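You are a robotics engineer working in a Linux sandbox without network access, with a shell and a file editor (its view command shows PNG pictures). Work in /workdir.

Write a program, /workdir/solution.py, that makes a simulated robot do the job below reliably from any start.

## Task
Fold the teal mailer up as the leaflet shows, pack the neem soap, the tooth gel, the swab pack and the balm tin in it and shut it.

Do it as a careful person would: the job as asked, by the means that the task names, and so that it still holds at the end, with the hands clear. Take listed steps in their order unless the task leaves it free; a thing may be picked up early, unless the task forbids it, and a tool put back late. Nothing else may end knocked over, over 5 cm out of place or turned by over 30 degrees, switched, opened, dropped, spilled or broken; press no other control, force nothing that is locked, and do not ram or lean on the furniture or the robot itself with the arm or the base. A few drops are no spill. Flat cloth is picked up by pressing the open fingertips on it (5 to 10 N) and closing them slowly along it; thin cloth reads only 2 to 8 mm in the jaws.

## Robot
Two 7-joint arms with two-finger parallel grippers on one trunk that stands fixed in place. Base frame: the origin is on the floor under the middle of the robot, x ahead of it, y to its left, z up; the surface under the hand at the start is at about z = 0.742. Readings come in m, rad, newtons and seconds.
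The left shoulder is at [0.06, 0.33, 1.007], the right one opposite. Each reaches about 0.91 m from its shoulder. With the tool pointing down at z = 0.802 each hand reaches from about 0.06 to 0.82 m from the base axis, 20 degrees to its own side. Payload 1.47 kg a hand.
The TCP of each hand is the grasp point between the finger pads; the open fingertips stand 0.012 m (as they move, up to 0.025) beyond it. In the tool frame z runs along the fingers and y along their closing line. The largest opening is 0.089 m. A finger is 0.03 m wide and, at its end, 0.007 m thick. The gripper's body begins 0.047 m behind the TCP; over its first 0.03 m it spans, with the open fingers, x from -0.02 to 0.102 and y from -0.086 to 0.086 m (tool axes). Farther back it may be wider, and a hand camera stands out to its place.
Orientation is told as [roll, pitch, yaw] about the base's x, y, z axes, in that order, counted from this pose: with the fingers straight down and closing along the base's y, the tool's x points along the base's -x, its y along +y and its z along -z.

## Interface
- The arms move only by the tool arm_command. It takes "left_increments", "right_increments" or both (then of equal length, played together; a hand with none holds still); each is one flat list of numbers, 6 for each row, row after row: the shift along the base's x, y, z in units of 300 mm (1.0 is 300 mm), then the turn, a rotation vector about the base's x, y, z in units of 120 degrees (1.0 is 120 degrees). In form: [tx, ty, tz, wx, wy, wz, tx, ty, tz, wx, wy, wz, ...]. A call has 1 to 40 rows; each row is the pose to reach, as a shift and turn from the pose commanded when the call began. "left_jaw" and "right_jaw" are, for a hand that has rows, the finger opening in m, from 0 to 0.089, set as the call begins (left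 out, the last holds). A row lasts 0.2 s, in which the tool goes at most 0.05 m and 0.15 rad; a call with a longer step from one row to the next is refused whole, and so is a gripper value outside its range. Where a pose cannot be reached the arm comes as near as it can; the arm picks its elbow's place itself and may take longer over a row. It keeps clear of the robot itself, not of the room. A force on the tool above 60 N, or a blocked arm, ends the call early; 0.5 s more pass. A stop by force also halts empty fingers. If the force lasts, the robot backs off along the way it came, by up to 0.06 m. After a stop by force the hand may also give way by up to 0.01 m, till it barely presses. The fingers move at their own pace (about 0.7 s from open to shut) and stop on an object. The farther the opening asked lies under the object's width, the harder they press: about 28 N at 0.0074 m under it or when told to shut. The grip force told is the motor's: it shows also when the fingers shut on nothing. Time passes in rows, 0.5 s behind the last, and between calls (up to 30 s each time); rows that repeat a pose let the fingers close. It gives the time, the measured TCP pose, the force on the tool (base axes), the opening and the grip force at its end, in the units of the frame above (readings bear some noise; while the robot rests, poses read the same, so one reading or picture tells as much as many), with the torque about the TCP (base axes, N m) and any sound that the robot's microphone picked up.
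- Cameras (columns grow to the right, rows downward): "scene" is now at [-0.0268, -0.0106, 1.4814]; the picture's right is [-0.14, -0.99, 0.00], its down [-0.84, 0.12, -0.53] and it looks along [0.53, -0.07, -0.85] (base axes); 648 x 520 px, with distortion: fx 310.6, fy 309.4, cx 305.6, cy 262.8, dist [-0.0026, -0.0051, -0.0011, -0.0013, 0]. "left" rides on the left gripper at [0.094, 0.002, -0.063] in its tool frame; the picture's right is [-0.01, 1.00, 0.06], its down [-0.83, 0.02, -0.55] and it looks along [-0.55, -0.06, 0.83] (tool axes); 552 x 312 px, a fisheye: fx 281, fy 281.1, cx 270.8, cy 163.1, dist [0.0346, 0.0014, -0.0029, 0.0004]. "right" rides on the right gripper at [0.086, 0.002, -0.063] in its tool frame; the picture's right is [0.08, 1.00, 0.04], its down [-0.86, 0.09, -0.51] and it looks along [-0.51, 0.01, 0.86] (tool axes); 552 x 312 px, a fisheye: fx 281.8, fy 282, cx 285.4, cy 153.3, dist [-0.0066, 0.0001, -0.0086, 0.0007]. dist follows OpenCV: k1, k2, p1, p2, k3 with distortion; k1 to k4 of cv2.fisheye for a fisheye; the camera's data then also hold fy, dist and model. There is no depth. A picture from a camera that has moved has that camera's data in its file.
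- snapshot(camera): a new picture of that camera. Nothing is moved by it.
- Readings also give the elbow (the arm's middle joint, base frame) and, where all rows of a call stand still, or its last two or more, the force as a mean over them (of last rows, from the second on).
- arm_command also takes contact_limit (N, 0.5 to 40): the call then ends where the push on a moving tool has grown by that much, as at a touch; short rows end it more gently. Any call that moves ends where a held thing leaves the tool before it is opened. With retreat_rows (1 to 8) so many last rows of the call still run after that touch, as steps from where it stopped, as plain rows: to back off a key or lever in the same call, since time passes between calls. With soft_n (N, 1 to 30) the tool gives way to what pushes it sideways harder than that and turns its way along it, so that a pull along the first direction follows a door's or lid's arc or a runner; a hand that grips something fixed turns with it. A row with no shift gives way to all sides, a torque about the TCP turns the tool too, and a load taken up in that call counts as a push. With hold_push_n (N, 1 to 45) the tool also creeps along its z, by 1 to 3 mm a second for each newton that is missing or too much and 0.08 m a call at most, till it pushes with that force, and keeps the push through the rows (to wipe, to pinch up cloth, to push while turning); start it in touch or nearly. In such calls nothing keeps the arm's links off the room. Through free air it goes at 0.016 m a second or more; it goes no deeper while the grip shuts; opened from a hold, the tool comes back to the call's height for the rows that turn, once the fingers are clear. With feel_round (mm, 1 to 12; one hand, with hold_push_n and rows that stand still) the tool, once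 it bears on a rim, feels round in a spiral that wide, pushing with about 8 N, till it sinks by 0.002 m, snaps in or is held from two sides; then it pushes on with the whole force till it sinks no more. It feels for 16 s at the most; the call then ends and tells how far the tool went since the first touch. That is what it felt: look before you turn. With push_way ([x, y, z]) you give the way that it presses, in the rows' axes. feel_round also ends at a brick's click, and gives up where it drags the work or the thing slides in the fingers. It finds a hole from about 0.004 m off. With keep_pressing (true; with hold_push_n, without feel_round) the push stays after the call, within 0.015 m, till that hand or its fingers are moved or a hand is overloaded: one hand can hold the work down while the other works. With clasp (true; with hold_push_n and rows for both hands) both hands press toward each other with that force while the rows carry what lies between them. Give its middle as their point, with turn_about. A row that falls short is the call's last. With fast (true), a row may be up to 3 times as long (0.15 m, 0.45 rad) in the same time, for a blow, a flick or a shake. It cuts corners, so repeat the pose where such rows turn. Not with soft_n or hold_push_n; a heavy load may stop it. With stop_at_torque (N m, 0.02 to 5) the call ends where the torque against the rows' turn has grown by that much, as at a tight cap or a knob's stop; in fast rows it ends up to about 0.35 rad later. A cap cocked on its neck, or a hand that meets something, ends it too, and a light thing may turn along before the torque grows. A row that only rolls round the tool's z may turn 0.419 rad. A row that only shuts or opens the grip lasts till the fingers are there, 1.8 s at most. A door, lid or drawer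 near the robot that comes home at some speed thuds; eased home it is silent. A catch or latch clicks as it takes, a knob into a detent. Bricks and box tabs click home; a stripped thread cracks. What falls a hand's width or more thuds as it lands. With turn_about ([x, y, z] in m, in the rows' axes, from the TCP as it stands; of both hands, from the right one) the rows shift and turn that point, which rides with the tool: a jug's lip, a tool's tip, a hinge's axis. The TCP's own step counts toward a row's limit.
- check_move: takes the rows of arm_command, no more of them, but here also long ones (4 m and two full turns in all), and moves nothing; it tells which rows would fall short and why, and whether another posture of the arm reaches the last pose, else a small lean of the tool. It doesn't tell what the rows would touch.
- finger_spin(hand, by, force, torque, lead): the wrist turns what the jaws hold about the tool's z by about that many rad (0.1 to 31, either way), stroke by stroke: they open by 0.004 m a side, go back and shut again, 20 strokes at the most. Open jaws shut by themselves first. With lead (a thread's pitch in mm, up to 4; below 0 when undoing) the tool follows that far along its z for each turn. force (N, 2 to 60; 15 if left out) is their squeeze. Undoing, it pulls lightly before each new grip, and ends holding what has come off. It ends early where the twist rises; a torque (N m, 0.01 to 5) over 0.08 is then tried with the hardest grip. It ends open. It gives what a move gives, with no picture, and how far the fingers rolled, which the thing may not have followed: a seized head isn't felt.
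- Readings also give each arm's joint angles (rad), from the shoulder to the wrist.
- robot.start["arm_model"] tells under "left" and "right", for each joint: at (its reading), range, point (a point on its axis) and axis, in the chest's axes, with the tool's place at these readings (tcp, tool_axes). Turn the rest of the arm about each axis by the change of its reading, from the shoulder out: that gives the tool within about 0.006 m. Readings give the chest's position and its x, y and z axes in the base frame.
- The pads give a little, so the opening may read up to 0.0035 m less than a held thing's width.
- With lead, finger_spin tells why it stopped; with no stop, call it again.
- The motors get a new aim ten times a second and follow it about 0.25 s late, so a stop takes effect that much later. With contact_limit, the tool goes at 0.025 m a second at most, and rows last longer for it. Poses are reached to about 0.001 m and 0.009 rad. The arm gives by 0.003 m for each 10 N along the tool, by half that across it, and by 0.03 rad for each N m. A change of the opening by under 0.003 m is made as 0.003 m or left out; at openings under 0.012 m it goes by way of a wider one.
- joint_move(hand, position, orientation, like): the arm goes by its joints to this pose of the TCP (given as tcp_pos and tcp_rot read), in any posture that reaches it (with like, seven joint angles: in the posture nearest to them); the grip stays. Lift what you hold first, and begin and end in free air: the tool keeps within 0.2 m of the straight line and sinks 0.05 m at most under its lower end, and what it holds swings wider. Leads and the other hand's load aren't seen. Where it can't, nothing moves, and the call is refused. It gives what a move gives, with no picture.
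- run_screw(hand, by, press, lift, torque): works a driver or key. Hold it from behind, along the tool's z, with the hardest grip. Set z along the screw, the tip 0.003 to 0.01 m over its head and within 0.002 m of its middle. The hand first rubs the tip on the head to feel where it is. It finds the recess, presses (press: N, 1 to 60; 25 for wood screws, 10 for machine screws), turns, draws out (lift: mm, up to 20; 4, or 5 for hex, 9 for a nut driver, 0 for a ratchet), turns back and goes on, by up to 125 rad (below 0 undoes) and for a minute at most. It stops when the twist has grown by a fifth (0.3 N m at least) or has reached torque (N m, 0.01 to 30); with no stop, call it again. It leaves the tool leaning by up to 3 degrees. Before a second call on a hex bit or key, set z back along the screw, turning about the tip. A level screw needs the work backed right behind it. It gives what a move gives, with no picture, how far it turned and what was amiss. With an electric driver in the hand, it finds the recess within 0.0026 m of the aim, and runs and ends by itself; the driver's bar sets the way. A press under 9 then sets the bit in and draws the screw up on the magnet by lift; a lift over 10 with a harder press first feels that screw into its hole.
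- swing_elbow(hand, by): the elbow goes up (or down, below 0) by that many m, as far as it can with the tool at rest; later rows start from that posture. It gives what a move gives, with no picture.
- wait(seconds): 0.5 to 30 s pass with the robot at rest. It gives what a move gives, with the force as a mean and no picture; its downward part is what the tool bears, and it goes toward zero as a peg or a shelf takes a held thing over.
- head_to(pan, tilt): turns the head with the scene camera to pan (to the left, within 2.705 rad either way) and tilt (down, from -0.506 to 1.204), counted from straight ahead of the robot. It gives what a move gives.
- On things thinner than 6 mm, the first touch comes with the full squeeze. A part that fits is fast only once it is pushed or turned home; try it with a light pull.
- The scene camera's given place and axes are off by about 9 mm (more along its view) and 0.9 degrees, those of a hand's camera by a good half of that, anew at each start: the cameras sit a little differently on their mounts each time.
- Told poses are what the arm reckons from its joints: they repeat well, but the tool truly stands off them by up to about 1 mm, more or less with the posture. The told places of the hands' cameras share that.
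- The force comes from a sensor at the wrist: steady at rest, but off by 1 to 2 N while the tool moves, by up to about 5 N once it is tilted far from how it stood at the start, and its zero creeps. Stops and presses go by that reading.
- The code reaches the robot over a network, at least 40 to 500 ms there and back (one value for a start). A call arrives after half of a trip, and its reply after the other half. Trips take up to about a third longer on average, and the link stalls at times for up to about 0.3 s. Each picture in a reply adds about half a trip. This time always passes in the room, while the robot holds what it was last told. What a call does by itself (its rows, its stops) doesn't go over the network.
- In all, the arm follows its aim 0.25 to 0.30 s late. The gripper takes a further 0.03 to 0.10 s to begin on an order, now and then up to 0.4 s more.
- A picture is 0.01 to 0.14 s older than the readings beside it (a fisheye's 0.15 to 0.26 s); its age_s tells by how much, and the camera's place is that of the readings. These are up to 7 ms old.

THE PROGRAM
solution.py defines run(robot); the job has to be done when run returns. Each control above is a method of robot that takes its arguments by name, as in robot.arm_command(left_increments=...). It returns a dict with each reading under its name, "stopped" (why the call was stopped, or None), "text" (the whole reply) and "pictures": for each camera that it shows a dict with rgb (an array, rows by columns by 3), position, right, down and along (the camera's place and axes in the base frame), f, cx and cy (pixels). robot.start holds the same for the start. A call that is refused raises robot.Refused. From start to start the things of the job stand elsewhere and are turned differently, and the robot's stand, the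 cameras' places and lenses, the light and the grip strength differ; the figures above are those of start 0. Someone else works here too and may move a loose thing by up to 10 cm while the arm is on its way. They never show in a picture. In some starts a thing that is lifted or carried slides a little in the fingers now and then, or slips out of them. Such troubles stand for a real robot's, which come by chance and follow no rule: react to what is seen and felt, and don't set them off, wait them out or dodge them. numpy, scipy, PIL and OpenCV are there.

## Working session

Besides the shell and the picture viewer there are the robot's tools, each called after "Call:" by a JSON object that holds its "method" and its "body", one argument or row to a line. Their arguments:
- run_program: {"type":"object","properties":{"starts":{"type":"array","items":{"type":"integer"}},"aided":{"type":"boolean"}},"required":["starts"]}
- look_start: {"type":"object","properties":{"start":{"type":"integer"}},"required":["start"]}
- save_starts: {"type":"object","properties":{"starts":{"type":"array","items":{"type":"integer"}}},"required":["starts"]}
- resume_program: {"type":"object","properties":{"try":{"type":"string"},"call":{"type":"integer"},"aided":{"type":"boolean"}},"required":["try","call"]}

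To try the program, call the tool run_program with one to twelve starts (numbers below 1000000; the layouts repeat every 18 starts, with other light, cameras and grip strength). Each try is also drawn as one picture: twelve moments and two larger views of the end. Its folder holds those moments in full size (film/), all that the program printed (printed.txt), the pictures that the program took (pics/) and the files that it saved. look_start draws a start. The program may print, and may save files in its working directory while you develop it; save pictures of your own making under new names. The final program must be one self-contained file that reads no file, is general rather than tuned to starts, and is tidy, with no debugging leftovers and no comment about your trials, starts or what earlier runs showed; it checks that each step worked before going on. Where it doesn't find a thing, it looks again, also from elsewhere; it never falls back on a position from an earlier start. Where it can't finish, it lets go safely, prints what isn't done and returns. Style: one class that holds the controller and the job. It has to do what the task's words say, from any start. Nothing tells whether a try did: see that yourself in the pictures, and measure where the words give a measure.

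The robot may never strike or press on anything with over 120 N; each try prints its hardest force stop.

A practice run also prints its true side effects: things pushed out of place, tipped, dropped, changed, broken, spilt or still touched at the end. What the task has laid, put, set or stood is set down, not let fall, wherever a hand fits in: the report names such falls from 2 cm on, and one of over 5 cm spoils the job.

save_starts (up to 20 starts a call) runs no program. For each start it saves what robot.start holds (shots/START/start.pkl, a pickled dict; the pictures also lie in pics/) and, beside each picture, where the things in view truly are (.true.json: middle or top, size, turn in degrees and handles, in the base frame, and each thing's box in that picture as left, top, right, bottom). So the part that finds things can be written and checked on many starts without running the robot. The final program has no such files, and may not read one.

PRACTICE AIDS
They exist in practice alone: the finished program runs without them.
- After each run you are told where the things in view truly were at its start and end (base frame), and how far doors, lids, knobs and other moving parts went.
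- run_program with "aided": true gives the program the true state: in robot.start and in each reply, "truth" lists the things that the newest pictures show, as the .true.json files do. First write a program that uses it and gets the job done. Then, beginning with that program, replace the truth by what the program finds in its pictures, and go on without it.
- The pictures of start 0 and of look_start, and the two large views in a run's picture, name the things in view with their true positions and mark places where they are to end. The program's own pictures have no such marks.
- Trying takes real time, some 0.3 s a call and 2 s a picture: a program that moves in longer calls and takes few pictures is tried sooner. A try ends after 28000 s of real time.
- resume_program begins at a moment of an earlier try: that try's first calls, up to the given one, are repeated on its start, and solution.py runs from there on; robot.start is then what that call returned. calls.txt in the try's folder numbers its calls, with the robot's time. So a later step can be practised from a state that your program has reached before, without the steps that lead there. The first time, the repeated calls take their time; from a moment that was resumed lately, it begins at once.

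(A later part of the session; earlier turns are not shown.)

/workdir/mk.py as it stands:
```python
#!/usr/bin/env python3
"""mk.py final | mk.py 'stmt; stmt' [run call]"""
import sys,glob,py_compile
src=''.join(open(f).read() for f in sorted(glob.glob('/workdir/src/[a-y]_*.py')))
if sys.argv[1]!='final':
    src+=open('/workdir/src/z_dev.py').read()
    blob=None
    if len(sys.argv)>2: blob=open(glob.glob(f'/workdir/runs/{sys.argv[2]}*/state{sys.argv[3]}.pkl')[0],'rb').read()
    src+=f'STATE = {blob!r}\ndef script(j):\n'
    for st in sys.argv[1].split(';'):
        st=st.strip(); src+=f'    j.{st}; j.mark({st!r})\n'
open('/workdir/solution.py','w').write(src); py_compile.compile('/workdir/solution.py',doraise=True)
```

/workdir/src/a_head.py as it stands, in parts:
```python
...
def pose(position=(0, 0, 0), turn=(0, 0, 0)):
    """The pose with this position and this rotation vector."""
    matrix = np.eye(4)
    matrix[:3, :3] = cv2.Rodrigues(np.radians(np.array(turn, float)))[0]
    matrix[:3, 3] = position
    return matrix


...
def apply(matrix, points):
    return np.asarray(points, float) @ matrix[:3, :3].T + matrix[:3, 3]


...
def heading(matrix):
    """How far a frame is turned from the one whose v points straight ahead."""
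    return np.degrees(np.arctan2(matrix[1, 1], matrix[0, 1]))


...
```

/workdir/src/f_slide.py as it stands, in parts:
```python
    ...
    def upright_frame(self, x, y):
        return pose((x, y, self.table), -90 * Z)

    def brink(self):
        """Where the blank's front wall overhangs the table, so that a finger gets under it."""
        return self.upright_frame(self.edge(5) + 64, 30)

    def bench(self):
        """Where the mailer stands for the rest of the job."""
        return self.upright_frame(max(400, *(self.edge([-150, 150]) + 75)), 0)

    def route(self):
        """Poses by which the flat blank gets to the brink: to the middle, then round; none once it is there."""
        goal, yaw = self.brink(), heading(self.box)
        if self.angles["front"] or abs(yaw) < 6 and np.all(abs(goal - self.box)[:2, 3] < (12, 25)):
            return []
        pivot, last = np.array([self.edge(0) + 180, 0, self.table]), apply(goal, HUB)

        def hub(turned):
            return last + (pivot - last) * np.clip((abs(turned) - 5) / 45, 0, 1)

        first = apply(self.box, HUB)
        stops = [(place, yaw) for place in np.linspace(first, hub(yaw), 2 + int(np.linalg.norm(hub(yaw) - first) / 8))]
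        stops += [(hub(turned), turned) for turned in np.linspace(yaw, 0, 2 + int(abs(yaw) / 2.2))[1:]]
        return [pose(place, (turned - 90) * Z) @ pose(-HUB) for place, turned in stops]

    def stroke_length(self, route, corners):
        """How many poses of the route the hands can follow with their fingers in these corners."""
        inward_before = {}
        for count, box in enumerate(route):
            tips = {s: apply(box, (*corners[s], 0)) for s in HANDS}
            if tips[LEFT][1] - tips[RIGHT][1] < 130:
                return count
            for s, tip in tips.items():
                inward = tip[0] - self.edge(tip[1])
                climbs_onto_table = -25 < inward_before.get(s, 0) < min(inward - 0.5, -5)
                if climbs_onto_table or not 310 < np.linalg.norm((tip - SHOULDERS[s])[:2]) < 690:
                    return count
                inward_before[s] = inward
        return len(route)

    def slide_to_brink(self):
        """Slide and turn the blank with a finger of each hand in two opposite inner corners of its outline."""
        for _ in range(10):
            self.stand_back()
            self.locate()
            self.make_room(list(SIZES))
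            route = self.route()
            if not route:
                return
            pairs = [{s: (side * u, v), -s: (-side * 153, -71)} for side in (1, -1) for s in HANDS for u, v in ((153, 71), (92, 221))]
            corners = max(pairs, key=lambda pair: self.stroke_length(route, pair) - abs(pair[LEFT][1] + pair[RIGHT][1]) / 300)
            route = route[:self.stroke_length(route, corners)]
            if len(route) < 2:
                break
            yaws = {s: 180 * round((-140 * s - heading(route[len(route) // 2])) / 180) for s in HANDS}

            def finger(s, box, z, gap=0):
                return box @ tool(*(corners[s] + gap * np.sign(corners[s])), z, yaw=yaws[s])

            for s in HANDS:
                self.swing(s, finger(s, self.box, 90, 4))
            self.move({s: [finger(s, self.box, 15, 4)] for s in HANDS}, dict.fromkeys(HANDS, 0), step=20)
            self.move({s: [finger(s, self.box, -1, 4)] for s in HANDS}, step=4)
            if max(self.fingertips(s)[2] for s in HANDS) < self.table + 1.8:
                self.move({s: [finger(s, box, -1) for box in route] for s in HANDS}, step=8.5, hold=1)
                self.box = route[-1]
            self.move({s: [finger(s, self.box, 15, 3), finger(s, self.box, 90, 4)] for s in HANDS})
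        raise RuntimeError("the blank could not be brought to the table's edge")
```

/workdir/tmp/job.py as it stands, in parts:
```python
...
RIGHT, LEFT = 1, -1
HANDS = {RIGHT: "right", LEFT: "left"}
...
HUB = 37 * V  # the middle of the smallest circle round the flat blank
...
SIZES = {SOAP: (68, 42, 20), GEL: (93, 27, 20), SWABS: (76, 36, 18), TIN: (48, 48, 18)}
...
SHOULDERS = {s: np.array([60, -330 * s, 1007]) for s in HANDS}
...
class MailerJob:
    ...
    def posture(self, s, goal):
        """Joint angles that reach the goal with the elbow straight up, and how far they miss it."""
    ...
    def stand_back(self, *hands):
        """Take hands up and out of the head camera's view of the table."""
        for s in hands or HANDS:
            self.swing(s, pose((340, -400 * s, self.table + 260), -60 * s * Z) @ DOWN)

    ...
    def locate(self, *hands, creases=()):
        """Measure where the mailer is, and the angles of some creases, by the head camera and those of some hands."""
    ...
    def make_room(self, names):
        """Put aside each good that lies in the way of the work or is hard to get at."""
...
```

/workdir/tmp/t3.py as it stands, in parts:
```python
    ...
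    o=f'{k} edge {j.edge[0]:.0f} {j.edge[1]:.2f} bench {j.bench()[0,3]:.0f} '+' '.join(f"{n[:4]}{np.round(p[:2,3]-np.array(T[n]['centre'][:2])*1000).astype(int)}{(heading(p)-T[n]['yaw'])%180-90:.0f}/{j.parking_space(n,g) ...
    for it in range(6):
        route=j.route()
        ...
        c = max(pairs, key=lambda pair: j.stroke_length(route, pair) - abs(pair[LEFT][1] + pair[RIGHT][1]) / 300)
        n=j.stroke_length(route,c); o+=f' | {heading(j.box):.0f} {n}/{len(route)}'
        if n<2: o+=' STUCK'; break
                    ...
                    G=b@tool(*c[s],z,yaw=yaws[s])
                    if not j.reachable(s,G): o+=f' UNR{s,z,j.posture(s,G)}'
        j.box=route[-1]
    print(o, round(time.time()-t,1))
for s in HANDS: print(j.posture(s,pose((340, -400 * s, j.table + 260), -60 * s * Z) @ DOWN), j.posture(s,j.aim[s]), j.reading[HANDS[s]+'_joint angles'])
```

```bash
cd /workdir/src; python3 - <<'E'
s=open('f_slide.py').read()
a=s.index('    def brink'); b=s.index('            def finger(')
s=s[:a]+'''    def brink(self):
        """Where the blank's front wall overhangs the table, so that a finger gets under it."""
        x = self.edge(15) + 64
        return self.upright_frame(x, np.interp(x, (320, 400), (70, 30)))

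    def bench(self):
        """Where the mailer stands for the rest of the job."""
        return self.upright_frame(max(405, *(self.edge([-150, 150]) + 75)), 0)

    def route(self):
        """Poses by which the flat blank gets to the brink: to the middle, round, then forward; none once it is there."""
        goal, yaw = self.brink(), heading(self.box)
        if self.angles["front"] or abs(yaw) < 5 and np.all(abs(goal - self.box)[:2, 3] < (11, 20)):
            return []
        stops = [(apply(self.box, HUB), yaw)]
        if abs(yaw) > 6:
            ahead = (max(goal[0, 3], 405) + HUB[1], max(self.edge(0) + 180, 440))
            stops += [((np.interp(abs(turned), (5, 50), ahead), 0, self.table), turned) for turned in (yaw, np.clip(yaw, -50, 50), 0)]
        stops = [np.array([*place, turned]) for place, turned in stops + [(apply(goal, HUB), 0)]]
        steps = [step for a, b in zip(stops, stops[1:])
                 for step in np.linspace(a, b, 1 + int(np.ceil(np.linalg.norm((b - a) * (1, 1, 1, 3.6)) / 8)))[1:]]
        return [pose(step[:3], (step[3] - 90) * Z) @ pose(-HUB) for step in stops[:1] + steps]

    def stroke_length(self, route, corners):
        """How many poses of the route the hands can follow with their fingers in these corners."""
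        only_pushes = min(corners[LEFT][1], corners[RIGHT][1]) > 0
        for count, box in enumerate(route):
            tips = {s: apply(box, (*corners[s], 0)) for s in HANDS}
            for s, tip in tips.items():
                before = apply(route[max(count - 1, 0)], (*corners[s], 0))
                inward, inward_before = tip[0] - self.edge(tip[1]), before[0] - self.edge(before[1])
                if (tips[LEFT][1] - tips[RIGHT][1] < 130 or not 320 < np.linalg.norm((tip - SHOULDERS[s])[:2]) < 690
                        or -25 < inward_before < min(inward - 0.5, -5) or only_pushes and (tip - before) @ box[:3, 1] > 0.5):
                    return count
        return len(route)

    def slide_to_brink(self):
        """Slide and turn the blank with a finger of each hand in an inner corner of its outline."""
        pairs = [{s: (s * 153, 71) for s in HANDS}]
        pairs += [{s: (side * u, v), -s: (-side * 153, -71)} for u, v in ((153, 71), (92, 221)) for side in (1, -1) for s in HANDS]
        for _ in range(10):
            self.stand_back()
            self.locate()
            self.make_room(list(SIZES))
            route = self.route()
            if not route:
                return
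            corners = max(pairs, key=lambda pair: self.stroke_length(route, pair))
            route = route[:self.stroke_length(route, corners)]
            if len(route) < 2:
                break
            midway = heading(route[0] + route[-1])
            yaws = {s: 180 * round((-135 * s - midway) / 180) for s in HANDS}

'''+s[b:]
open('f_slide.py','w').write(s)
s=open('../tmp/t3.py').read()
a=s.index('        pairs ='); b=s.index('        n=j.stroke')
s=s[:a]+'''        pairs = [{s: (s * 153, 71) for s in HANDS}]
        pairs += [{s: (side * u, v), -s: (-side * 153, -71)} for u, v in ((153, 71), (92, 221)) for side in (1, -1) for s in HANDS]
        c = max(pairs, key=lambda pair: j.stroke_length(route, pair))
'''+s[b:]
s=s.replace('-140 * s - heading(route[len(route) // 2])','-135 * s - heading(route[0]+route[-1])').replace('{s,z,j.posture(s,G)}','{s,z}{j.posture(s,G)[0][[3,6]]}')
s=s.replace("    for it in range(6):","    o=f'{k} {j.edge[0]:.0f}'\n    for it in range(6):").replace("j.box=route[-1]","j.box=route[-1]@pose((*np.random.uniform(-4,4,2),0),np.random.uniform(-3,3)*Z)")
s=s[:s.index('for s in HANDS: print')]
open('../tmp/t3.py','w').write(s)
E
cd ../tmp; python3 t3.py; cd ..; ./mk.py 'survey(); slide_to_brink(); fold_front()'
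```

```text
0 327 | -10 14/18 | -2 6/6 0.9
1 395 | -6 21/21 0.8
2 388 | -16 20/20 0.8
3 349 | 12 20/20 0.8
4 351 | -23 38/39 0.8
5 325 | -171 71/105 UNR(-1, 0)[ 2.05 -2.97] UNR(-1, 90)[ 2.   -2.97] | -64 33/38 | -2 7/7 1.0
6 302 | -101 61/69 | 2 9/9 0.9
7 408 | -29 23/23 0.8
8 284 | -10 14/21 | -3 8/8 0.8
9 332 | 20 36/36 0.7
10 359 | -19 23/23 0.8
11 413 | -156 40/81 | -76 43/43 0.9
12 353 | -155 62/96 | -60 36/36 0.9
13 299 | -19 28/28 0.8
14 252 | 27 25/38 | 3 13/13 0.8
15 301 | 178 50/100 | 92 53/53 0.9
16 385 | -10 27/27 0.8
17 330 | -142 58/93 | -62 34/38 | -2 5/5 1.0
```

Call:
{"method": "run_program", "body": {
  "starts": [14,5],
  "aided": true
}}

```text
start 14: the program ran to its end; ended at 98 s after 69 calls; force stops 0; side effects: none; picture: runs/040_start14/film.png
truly, at the start (base frame, m): teal mailer middle [0.453, -0.065, 0.732], turned -63.0 degrees; neem soap middle [0.355, -0.4, 0.741], turned -89.0 degrees; teal mailer inside top [0.457, -0.063, 0.734], turned -63.0 degrees; tooth gel middle [0.536, 0.314, 0.741], turned -144.0 degrees; swab pack middle [0.545, -0.289, 0.74], turned 166.0 degrees; balm tin middle [0.349, 0.164, 0.739], turned 13.0 degrees; teal mailer left back ear middle [0.468, 0.074, 0.732], turned to 0.0 degrees (shut 90.0, open 0.0); teal mailer right front ear middle [0.439, -0.204, 0.732], turned to -0.0 degrees (shut 90.0, open 0.0); teal mailer left inner wall middle [0.373, 0.094, 0.732], turned to 0.0 degrees (shut 90.0, open 0.0); teal mailer left wall top middle [0.385, 0.07, 0.732], turned to 0.0 degrees (shut 90.0, open 0.0); teal mailer left outer wall middle [0.398, 0.045, 0.732], turned to -0.0 degrees (shut 90.0, open 0.0); teal mailer left lid wing middle [0.543, 0.098, 0.732],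 turned to 0.0 degrees (shut 90.0, open 0.0); teal mailer right outer wall middle [0.509, -0.175, 0.732], turned to -0.0 degrees (shut 90.0, open 0.0); teal mailer right wall top middle [0.521, -0.199, 0.732], turned to 0.0 degrees (shut 90.0, open 0.0); teal mailer front wall middle [0.385, -0.099, 0.732], turned to -0.0 degrees (shut 90.0, open 0.0); teal mailer right inner wall middle [0.533, -0.224, 0.732], turned to 0.0 degrees (shut 90.0, open 0.0)
truly, at the end (base frame, m): teal mailer middle [0.453, -0.065, 0.732], turned -63.0 degrees; neem soap middle [0.412, -0.412, 0.741], turned -90.0 degrees; teal mailer inside top [0.457, -0.063, 0.734], turned -63.0 degrees; tooth gel middle [0.536, 0.314, 0.741], turned -144.0 degrees; swab pack middle [0.545, -0.289, 0.74], turned 166.0 degrees; balm tin middle [0.424, 0.334, 0.739], turned 13.0 degrees; teal mailer right inner wall middle [0.533, -0.224, 0.732], turned to -0.0 degrees (shut 90.0, open 0.0); teal mailer right wall top middle [0.521, -0.199, 0.732], turned to -0.0 degrees (shut 90.0, open 0.0); teal mailer right outer wall middle [0.509, -0.175, 0.732], turned to -0.0 degrees (shut 90.0, open 0.0); teal mailer right front ear middle [0.439, -0.204, 0.732], turned to -0.0 degrees (shut 90.0, open 0.0); teal mailer right back ear middle [0.574, -0.136, 0.732], turned to -0.0 degrees (shut 90.0, open 0.0); teal mailer right lid wing middle [0.637, -0.089, 0.732], turned to 0.0 degrees (shut 90.0, open 0.0); teal mailer front wall middle [0.385, -0.099, 0.732], turned to 0.0 degrees (shut 90.0, open 0.0); teal mailer back wall middle [0.522, -0.03, 0.732], turned to -0.0 degrees (shut 90.0, open 0.0); teal mailer lid middle [0.589, 0.004, 0.732], turned to 0.0 degrees (shut 90.0, open 0.0); teal mailer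 tuck flap middle [0.653, 0.036, 0.732], turned to 0.0 degrees (shut 90.0, open 0.0)
truly, parts that move: teal mailer left back ear turns from 90 (shut) to 0 (open) degrees: 0 at the start, 0 to 0 on the way, 0 at the end; teal mailer right front ear turns from 90 (shut) to 0 (open) degrees: -0 at the start, -0 to -0 on the way, -0 at the end; teal mailer left inner wall turns from 90 (shut) to 0 (open) degrees: 0 at the start, 0 to 0 on the way, -0 at the end; teal mailer left wall top turns from 90 (shut) to 0 (open) degrees: 0 at the start, 0 to 0 on the way, -0 at the end; teal mailer left outer wall turns from 90 (shut) to 0 (open) degrees: -0 at the start, -0 to -0 on the way, 0 at the end; teal mailer left lid wing turns from 90 (shut) to 0 (open) degrees: 0 at the start, 0 to 0 on the way, 0 at the end; teal mailer right outer wall turns from 90 (shut) to 0 (open) degrees: -0 at the start, -0 to -0 on the way, -0 at the end; teal mailer right wall top turns from 90 (shut) to 0 (open) degrees: 0 at the start, 0 to 0 on the way, -0 at the end

start 5: the program ran to its end; ended at 279 s after 122 calls; force stops 0; side effects: none; picture: runs/040_start5/film.png
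truly, at the start (base frame, m): teal mailer middle [0.532, 0.162, 0.747], turned 99.0 degrees; neem soap middle [0.429, 0.418, 0.755], turned -14.0 degrees; teal mailer inside top [0.528, 0.161, 0.748], turned 99.0 degrees; tooth gel middle [0.574, -0.222, 0.754], turned 90.0 degrees; swab pack middle [0.556, 0.424, 0.755], turned 175.0 degrees; balm tin middle [0.459, -0.089, 0.754], turned 12.0 degrees; teal mailer left back ear middle [0.476, 0.034, 0.747], turned to 0.0 degrees (shut 90.0, open 0.0); teal mailer left lid wing middle [0.397, 0.034, 0.747], turned to 0.0 degrees (shut 90.0, open 0.0); teal mailer left inner wall middle [0.561, -0.014, 0.747], turned to 0.0 degrees (shut 90.0, open 0.0); teal mailer left wall top middle [0.556, 0.013, 0.747], turned to 0.0 degrees (shut 90.0, open 0.0); teal mailer left outer wall middle [0.552, 0.041, 0.747], turned to -0.0 degrees (shut 90.0, open 0.0); teal mailer right lid wing middle [0.364, 0.24, 0.747], turned to 0.0 degrees (shut 90.0, open 0.0); teal mailer right back ear middle [0.438, 0.266, 0.747], turned to 0.0 degrees (shut 90.0, open 0.0); teal mailer back wall middle [0.456, 0.15, 0.747], turned to -0.0 degrees (shut 90.0, open 0.0); teal mailer lid middle [0.382, 0.137, 0.747], turned to -0.0 degrees (shut 90.0, open 0.0); teal mailer left front ear middle [0.626, 0.058, 0.747], turned to -0.0 degrees (shut 90.0, open 0.0)
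truly, at the end (base frame, m): teal mailer middle [0.391, 0.034, 0.748], turned -91.0 degrees; neem soap middle [0.429, 0.418, 0.755], turned -14.0 degrees; teal mailer inside top [0.395, 0.034, 0.749], turned -91.0 degrees; tooth gel middle [0.499, -0.33, 0.754], turned 90.0 degrees; swab pack middle [0.567, 0.439, 0.755], turned 175.0 degrees; balm tin middle [0.421, -0.417, 0.754], turned 12.0 degrees; teal mailer left inner wall middle [0.394, 0.212, 0.749], turned to 0.1 degrees (shut 90.0, open 0.0); teal mailer left wall top middle [0.393, 0.185, 0.749], turned to 0.0 degrees (shut 90.0, open 0.0); teal mailer left outer wall middle [0.393, 0.157, 0.748], turned to 0.5 degrees (shut 90.0, open 0.0); teal mailer left front ear middle [0.317, 0.153, 0.747], turned to 1.4 degrees (shut 90.0, open 0.0); teal mailer right inner wall middle [0.388, -0.144, 0.749], turned to 0.0 degrees (shut 90.0, open 0.0); teal mailer left back ear middle [0.469, 0.15, 0.747], turned to 0.0 degrees (shut 90.0, open 0.0); teal mailer right wall top middle [0.388, -0.117, 0.748], turned to 0.1 degrees (shut 90.0, open 0.0); teal mailer right outer wall middle [0.389, -0.089, 0.748], turned to 1.0 degrees (shut 90.0, open 0.0); teal mailer right front ear middle [0.313, -0.082, 0.746], turned to 0.4 degrees (shut 90.0, open 0.0); teal mailer left lid wing middle [0.546, 0.136, 0.747], turned to 0.0 degrees (shut 90.0, open 0.0)
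truly, parts that move: teal mailer left back ear turns from 90 (shut) to 0 (open) degrees: 0 at the start, 0 to 0 on the way, 0 at the end; teal mailer left lid wing turns from 90 (shut) to 0 (open) degrees: 0 at the start, 0 to 0.4 on the way, 0 at the end; teal mailer left inner wall turns from 90 (shut) to 0 (open) degrees: 0 at the start, 0 to 0.1 on the way, 0.1 at the end; teal mailer left wall top turns from 90 (shut) to 0 (open) degrees: 0 at the start, 0 to 0 on the way, 0 at the end; teal mailer left outer wall turns from 90 (shut) to 0 (open) degrees: -0 at the start, -0 to 0.5 on the way, 0.5 at the end; teal mailer right lid wing turns from 90 (shut) to 0 (open) degrees: 0 at the start, 0 to 0 on the way, 0 at the end; teal mailer right back ear turns from 90 (shut) to 0 (open) degrees: 0 at the start, 0 to 2.2 on the way, 1.4 at the end; teal mailer back wall turns from 90 (shut) to 0 (open) degrees: -0 at the start, -0 to 1.7 on the way, 0.7 at the end
```

```bash
cd /workdir; ls; ls src; wc -l src/*; tail -30 runs/040_start14/log.txt | cut -c1-300; cat runs/040_start14/printed.txt | tail -20
```

```text
__pycache__
dev
mk.py
pics
runs
shots
solution.py
src
start0
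tmp
a_head.py
b_motion.py
c_vision.py
d_survey.py
e_goods.py
f_slide.py
g_fold.py
z_dev.py
  132 src/a_head.py
  115 src/b_motion.py
  195 src/c_vision.py
  128 src/d_survey.py
  128 src/e_goods.py
   72 src/f_slide.py
   26 src/g_fold.py
   84 src/z_dev.py
  880 total
35 slide_to_brink:745 joint L[-466.9,108.3,247.6]F[0,0,0]w88g0 M[-1,0,1]y0t0 
  locate 36 [453.5 -65.6] 26.8 [0.98, 0.98] err [ 0.5 -0.6] -0.2 {} M[-1,0,1]y0t0 
39 pick:607 joint R[226.1,-224.4,94.9]F[0,0,0]w89g0 M[-1,0,1]y0t0 
40 pick:608 arm_c R[226.5,-224.3,95.3]F[0,0,0]w89g0 M[-1,0,1]y0t0 
  good 41 neem soap err [ 1.2 -3.4 -0.1] -1.1 t0 size err [ 0.5 -0.  -1. ] share 1.00
42 pick:624 arm_c R[257.0,-238.5,38.7]F[0,0,0]w56g0 M[-1,0,1]y0t0 
43 pick:625 arm_c R[256.8,-238.9,12.9]F[0,-1,0]w56g0 M[-1,0,1]y0t0 
44 squeeze:635 arm_c R[257.7,-239.2,11.1]F[0,0,0]w42g18 M[-1,0,1]y0t0 
45 pick:629 arm_c R[257.3,-239.0,41.1]F[0,-1,-1]w42g18 M[-1,0,1]y0t0 
46 park:683 arm_c R[294.2,-194.6,40.7]F[0,0,-1]w42g18 M[-1,0,1]y0t0 
47 park:684 arm_c R[292.9,-194.8,11.3]F[0,-1,0]w42g19 M[-1,0,1]y0t0 
48 release:642 arm_c R[292.7,-194.3,12.9]F[0,0,0]w54g0 M[-1,0,1]y0t0 
49 park:686 arm_c R[291.7,-194.5,102.6]F[0,-1,0]w54g0 M[-1,0,1]y0t0 
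50 find_goods:575 joint R[247.9,-252.2,238.2]F[0,0,0]w54g0 M[-1,0,1]y0t0 
53 pick:607 joint L[-254.1,9.1,94.3]F[0,0,0]w88g0 M[-1,0,1]y0t0 
54 pick:608 arm_c L[-253.8,8.9,95.1]F[0,0,0]w88g0 M[-1,0,1]y0t0 
  good 55 balm tin err [-0.4  0.7  0.9] -14.1 t0 size err [-1.4 -1.4  0. ] share 0.85
56 pick:624 arm_c L[-252.7,10.0,33.7]F[0,0,0]w59g0 M[-1,0,1]y0t0 
57 pick:625 arm_c L[-252.6,9.9,8.4]F[0,0,0]w59g0 M[-1,0,1]y0t0 
58 squeeze:635 arm_c L[-252.7,9.7,6.3]F[0,0,0]w47g16 M[-1,0,1]y0t0 
59 pick:629 arm_c L[-253.1,9.9,35.9]F[0,0,0]w47g16 M[-1,0,1]y0t0 
60 park:683 arm_c L[-371.2,154.6,36.2]F[0,0,0]w47g16 M[-1,0,1]y0t0 
61 park:684 arm_c L[-370.7,154.1,6.2]F[0,0,0]w47g17 M[-1,0,1]y0t0 
62 release:642 arm_c L[-370.7,154.0,8.1]F[0,0,0]w58g0 M[-1,0,1]y0t0 
63 park:686 arm_c L[-371.3,154.1,98.0]F[0,0,0]w58g0 M[-1,0,1]y0t0 
64 find_goods:575 joint L[-467.2,108.6,238.8]F[0,0,0]w58g0 M[-1,0,1]y0t0 
67 pick:607 joint R[245.2,-20.3,85.2]F[0,0,0]w54g0 M[-1,0,1]y0t0 
68 pick:608 arm_c R[245.3,-20.5,94.6]F[0,0,0]w88g0 M[-1,0,1]y0t0 
FAILED the swab pack is not where it was ['    ~~~~~~~~~~~~~~^^^^^^^^^^^^^', '    self.park(min(awkward, key=lambda name: self.parking_space(name, {})[cells[name]]), goods)', '  File "solution.py", line 681, in park', '  File "solution.py", line 612, in pick']
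## end call 69 t=98 {}
```

```bash
cd /workdir; cat src/a_head.py src/b_motion.py
```

```text
"""Fold a flat roll-end mailer, pack four toiletries in it and shut it.

Lengths are in mm, angles in degrees, poses are 4x4 matrices in the base frame.
The mailer's frame lies on the table under the middle of its floor, with u to
the right, v toward the lid and z up.  A hand, or a side of the mailer, is named
by its sign: +1 is right, -1 is left.

A crease keeps only about 0.6 of the angle at which it was held, so each panel
that has to stand by itself is bent far past upright and held there a while.
"""
import cv2
import numpy as np
from scipy.spatial.transform import Rotation

RIGHT, LEFT = 1, -1
HANDS = {RIGHT: "right", LEFT: "left"}
U, V, Z = np.eye(3)

# The mailer: board thickness, creases round the floor, height of the walls.
BOARD, SIDE, END, WALL = 3.0, 98.2, 52.4, 49.0
RIM = WALL + BOARD / 2
LID = 102.0
SIDE_MIDDLE, INSIDE_U, INSIDE_V = 94.75, 89.8, 50.9
HUB = 37 * V  # the middle of the smallest circle round the flat blank
DWELL = 25    # rows for which a bent crease is held

# Its panels: parent, direction in which each lies from its crease, outline when flat.
EAR = [(94.8, 55.5), (141, 56), (144, 60), (144, 84), (120, 98.5), (94.8, 100)]
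WING = [(87, 104.5), (95, 105.5), (105, 111), (117, 124), (128.5, 147), (128.5, 183), (87, 197.5)]
FLAP = [(83, 203.2), (83, 225), (79, 238), (71, 245), (60, 247)]
PANELS = {
    "floor": (None, V, [(SIDE, -END), (SIDE, END), (-SIDE, END), (-SIDE, -END)]),
    "front": ("floor", -V, [(94.8, -END), (94.8, -100.8), (-94.8, -100.8), (-94.8, -END)]),
    "back": ("floor", V, [(94.8, END), (94.8, 101.3), (-94.8, 101.3), (-94.8, END)]),
    "lid": ("back", V, [(87, 101.3), (87, 203.2), (-87, 203.2), (-87, 101.3)]),
    "flap": ("lid", V, FLAP + [(-u, v) for u, v in FLAP[::-1]]),
    **{(name, s): (parent, s * U, [(s * u, v) for u, v in outline])
       for s in HANDS for name, parent, outline in (
           ("front ear", "front", [(u, -v) for u, v in EAR]),
           ("back ear", "back", EAR),
           ("wing", "lid", WING),
           ("outer", "floor", [(SIDE, -54), (147.2, -54), (147.2, 54), (SIDE, 54)]),
           ("top", ("outer", s), [(147.2, -50), (154.1, -50), (154.1, 50), (147.2, 50)]),
           ("inner", ("top", s), [(154.1, -50), (203, -46.5), (203, 46.5), (154.1, 50)]))},
}

# Colours: least and greatest hue, least saturation.  Sizes are nominal and get measured.
TEAL = (145, 200, 0.28)
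SOAP, GEL, SWABS, TIN = "neem soap", "tooth gel", "swab pack", "balm tin"
COLOURS = {SOAP: (78, 135, 0.3), GEL: (-20, 20, 0.5), SWABS: (201, 245, 0.25), TIN: (28, 58, 0.6)}
SIZES = {SOAP: (68, 42, 20), GEL: (93, 27, 20), SWABS: (76, 36, 18), TIN: (48, 48, 18)}

# A finger: half its width, its thickness at the tip and 10 mm farther up.
FINGER_HALF, FINGER_TIP, FINGER_SHANK = 15.0, 7.0, 13.3
OPEN = 88.5
SHOULDERS = {s: np.array([60, -330 * s, 1007]) for s in HANDS}

# The map of the table: x and y of each cell.
CELL = 3
GRID = np.moveaxis(np.mgrid[100:1050:CELL, -700:700:CELL, 0:1], 0, -1)[:, :, 0].astype(float)


def pose(position=(0, 0, 0), turn=(0, 0, 0)):
    """The pose with this position and this rotation vector."""
    matrix = np.eye(4)
    matrix[:3, :3] = cv2.Rodrigues(np.radians(np.array(turn, float)))[0]
    matrix[:3, 3] = position
    return matrix


def about(point, turn):
    """The motion that turns by a rotation vector about a point."""
    return pose(point, turn) @ pose(-np.array(point, float))


def apply(matrix, points):
    return np.asarray(points, float) @ matrix[:3, :3].T + matrix[:3, 3]


def between(start, end):
    """The shift and the rotation vector from one pose to another."""
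    turn = Rotation.from_matrix(end[:3, :3] @ start[:3, :3].T)
    return end[:3, 3] - start[:3, 3], np.degrees(turn.as_rotvec())


def heading(matrix):
    """How far a frame is turned from the one whose v points straight ahead."""
    return np.degrees(np.arctan2(matrix[1, 1], matrix[0, 1]))


def cos_sin(angle):
    return np.array([np.cos(np.radians(angle)), np.sin(np.radians(angle))])


def unit(vectors):
    return vectors / (np.linalg.norm(vectors, axis=-1, keepdims=True) + 1e-12)


def tip_length(opening):
    """How far the fingertips stand beyond the TCP."""
    return np.sqrt(55.0 ** 2 - (opening / 2 - 9.0) ** 2) - 29.9


DOWN = pose(turn=180 * V)


def tool(u, v, z, yaw=0, lean=(0, 0), opening=0, spot=(0, 0, 0)):
    """The TCP pose that puts a spot of the fingers (tool axes, from between the tips) at u, v, z.

    At yaw 0 the jaws close along u and the camera is toward -v; lean tips the wrist toward +u, +v.
    """
    return (pose((u, v, z), (-lean[1], lean[0], 0)) @ pose(turn=(90 + yaw) * Z) @ DOWN
            @ pose(-np.array(spot, float) - tip_length(opening) * Z))


class MailerJob:
    """Drives the robot through the job.  A step that goes wrong raises RuntimeError."""

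    def __init__(self, robot):
        self.robot = robot
        self.reading = robot.start
        self.arms = robot.start["arm_model"]
        self.aim = {s: self.measured(s) for s in HANDS}      # where each hand is told to be
        self.sag = {s: 0.0 for s in HANDS}                   # error of each hand's told height
        self.mounts = {name: np.zeros(6) for name in ("scene", "left", "right")}  # camera errors
        self.table = 742.0                                   # height of the table top
        self.edge = None                                     # its near edge, x as a polynomial of y
        self.box = None                                      # pose of the mailer
        self.angles = {name: 0.0 for name in PANELS}         # its creases
        self.sizes = {name: np.array(size, float) for name, size in SIZES.items()}
        self.carrying = False

    # ------------------------------------------------------------------ motion

    def measured(self, s):
        matrix = pose(1000 * np.array(self.reading[HANDS[s] + "_tcp_pos"]))
        matrix[:3, :3] = Rotation.from_euler("xyz", self.reading[HANDS[s] + "_tcp_rot"]).as_matrix()
        return matrix @ DOWN

    def opening(self, s):
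        return 1000 * self.reading[HANDS[s] + "_gripper_width"]

    def fingertips(self, s):
        return apply(self.measured(s), tip_length(self.opening(s)) * Z) - self.sag[s] * Z

    def at(self, *place, **how):
        """A tool pose given in the mailer's frame."""
        return self.box @ tool(*place, **how)

    def shifted(self, matrix, u=0, v=0, z=0):
        return pose(self.box[:3, :3] @ (u, v, z)) @ matrix

    def call(self, control, **arguments):
        """Run one control of the robot and return why it stopped early, if it did."""
        try:
            self.reading = getattr(self.robot, control)(**arguments)
        except self.robot.Refused as refusal:
            raise RuntimeError(f"a move was refused: {refusal}") from refusal
        short = [s for s in HANDS if HANDS[s] + " hand out of reach" in self.reading["text"]]
        for s in HANDS if self.reading["stopped"] else short:
            self.aim[s] = pose(-self.sag[s] * Z) @ self.measured(s)
        if short:
            raise RuntimeError(f"the {HANDS[short[0]]} hand fell short of its aim")
        return self.reading["stopped"]

    def move(self, paths, jaws=None, step=40, hold=0, touch=None):
        """Take hands along equally long lists of poses, at most step mm a row.

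        hold adds rows at rest.  With touch (N) the move ends at a contact and returns True.
        """
        rows, last = [], dict(self.aim)
        for goals in zip(*paths.values()):
            legs = {s: between(last[s], goal) for s, goal in zip(paths, goals)}
            count = int(max(max(np.linalg.norm(shift) / step, np.linalg.norm(turn) / 7.5)
                            for shift, turn in legs.values()) - 1e-6) + 1
            rows += [{s: pose(shift * part) @ about(last[s][:3, 3], turn * part) @ last[s]
                      for s, (shift, turn) in legs.items()} for part in np.arange(1, count + 1) / count]
            last = rows[-1]
        rows += [last] * hold
        options = {HANDS[s] + "_jaw": float(np.clip(width, 0, OPEN)) / 1000 for s, width in (jaws or {}).items()}
        if touch:
            options["contact_limit"] = touch
        while rows:
            batch, before = rows[:40], dict(self.aim)
            for s in batch[0]:
                legs = [between(self.aim[s], row[s]) for row in batch]
                options[HANDS[s] + "_increments"] = np.ravel([(shift / 300, turn / 120) for shift, turn in legs]).tolist()
            stopped = self.call("arm_command", **options)
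            if not stopped:
                self.aim.update(batch[-1])
                rows = rows[40:]
            elif "left the tool" in stopped and not self.carrying:
                # Card that springs off the fingers reads as a lost load: go on from that row.
                rows = [{**before, **row} for row in rows[min(int(stopped.split()[3]), len(batch)) - 1:]]
            elif touch and "left the tool" not in stopped:
                return True
            else:
                raise RuntimeError(stopped)
        return False

    def go(self, s, *path, jaw=None, **how):
        """move() for one hand; without a path it stays where it is."""
        return self.move({s: path or [self.aim[s]]}, None if jaw is None else {s: jaw}, **how)

    def posture(self, s, goal):
        """Joint angles that reach the goal with the elbow straight up, and how far they miss it."""
        arm = {key: np.array(value) for key, value in self.arms[HANDS[s]].items()}
        chest = np.array(self.reading["chest position"])
        points, axes = 1000 * (arm["point"] + chest), unit(arm["axis"])
        home = pose(1000 * (arm["tcp"] + chest), np.degrees(Rotation.from_matrix(arm["tool_axes"].T).as_rotvec()))
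        wrist = apply(goal, -250 * Z) - points[1]
        found = []
        for roll in (-2, 0, 2):
            joints = np.array([s * np.arctan2(wrist[1], wrist[0]), 0, 0, 2.1, 0, 1, roll])
            for _ in range(30):
                chain, lines = np.eye(4), []
                for point, axis, angle in zip(points, axes, np.degrees(joints - arm["at"])):
                    lines.append((apply(chain, point), chain[:3, :3] @ axis))
                    chain = chain @ about(point, axis * angle)
                reached = chain @ home
                shift, turn = between(reached, goal)
                slopes = np.array([[*np.cross(axis, reached[:3, 3] - point) / 1000, *axis] for point, axis in lines]).T
                slopes[:, 2] = 0
                change = slopes.T @ np.linalg.solve(slopes @ slopes.T + 1e-4 * np.eye(6), [*shift / 1000, *np.radians(turn)])
                joints = np.clip(joints + change / max(1, abs(change).max() / 0.3), *arm["range"].T)
                if abs(change).max() < 1e-3:
                    break
            found.append((joints, np.linalg.norm(shift) + np.linalg.norm(turn)))
        return min(found, key=lambda entry: round(entry[1]) + abs(entry[0][4]) / 10)

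    def swing(self, s, goal):
        """Go through free air by the joints, which also unwinds the wrist."""
        shift, turn = between(self.aim[s], goal)
        if np.linalg.norm(shift) + np.linalg.norm(turn) < 1:
            return
        angles = Rotation.from_matrix((goal @ DOWN)[:3, :3]).as_euler("xyz")
        stopped = self.call("joint_move", hand=HANDS[s], position=((goal[:3, 3] + self.sag[s] * Z) / 1000).tolist(),
                            orientation=angles.tolist(), like=self.posture(s, goal)[0].tolist())
        if stopped:
            raise RuntimeError(stopped)
        self.aim[s] = goal

    def stand_back(self, *hands):
        """Take hands up and out of the head camera's view of the table."""
        for s in hands or HANDS:
            self.swing(s, pose((340, -400 * s, self.table + 260), -60 * s * Z) @ DOWN)
```

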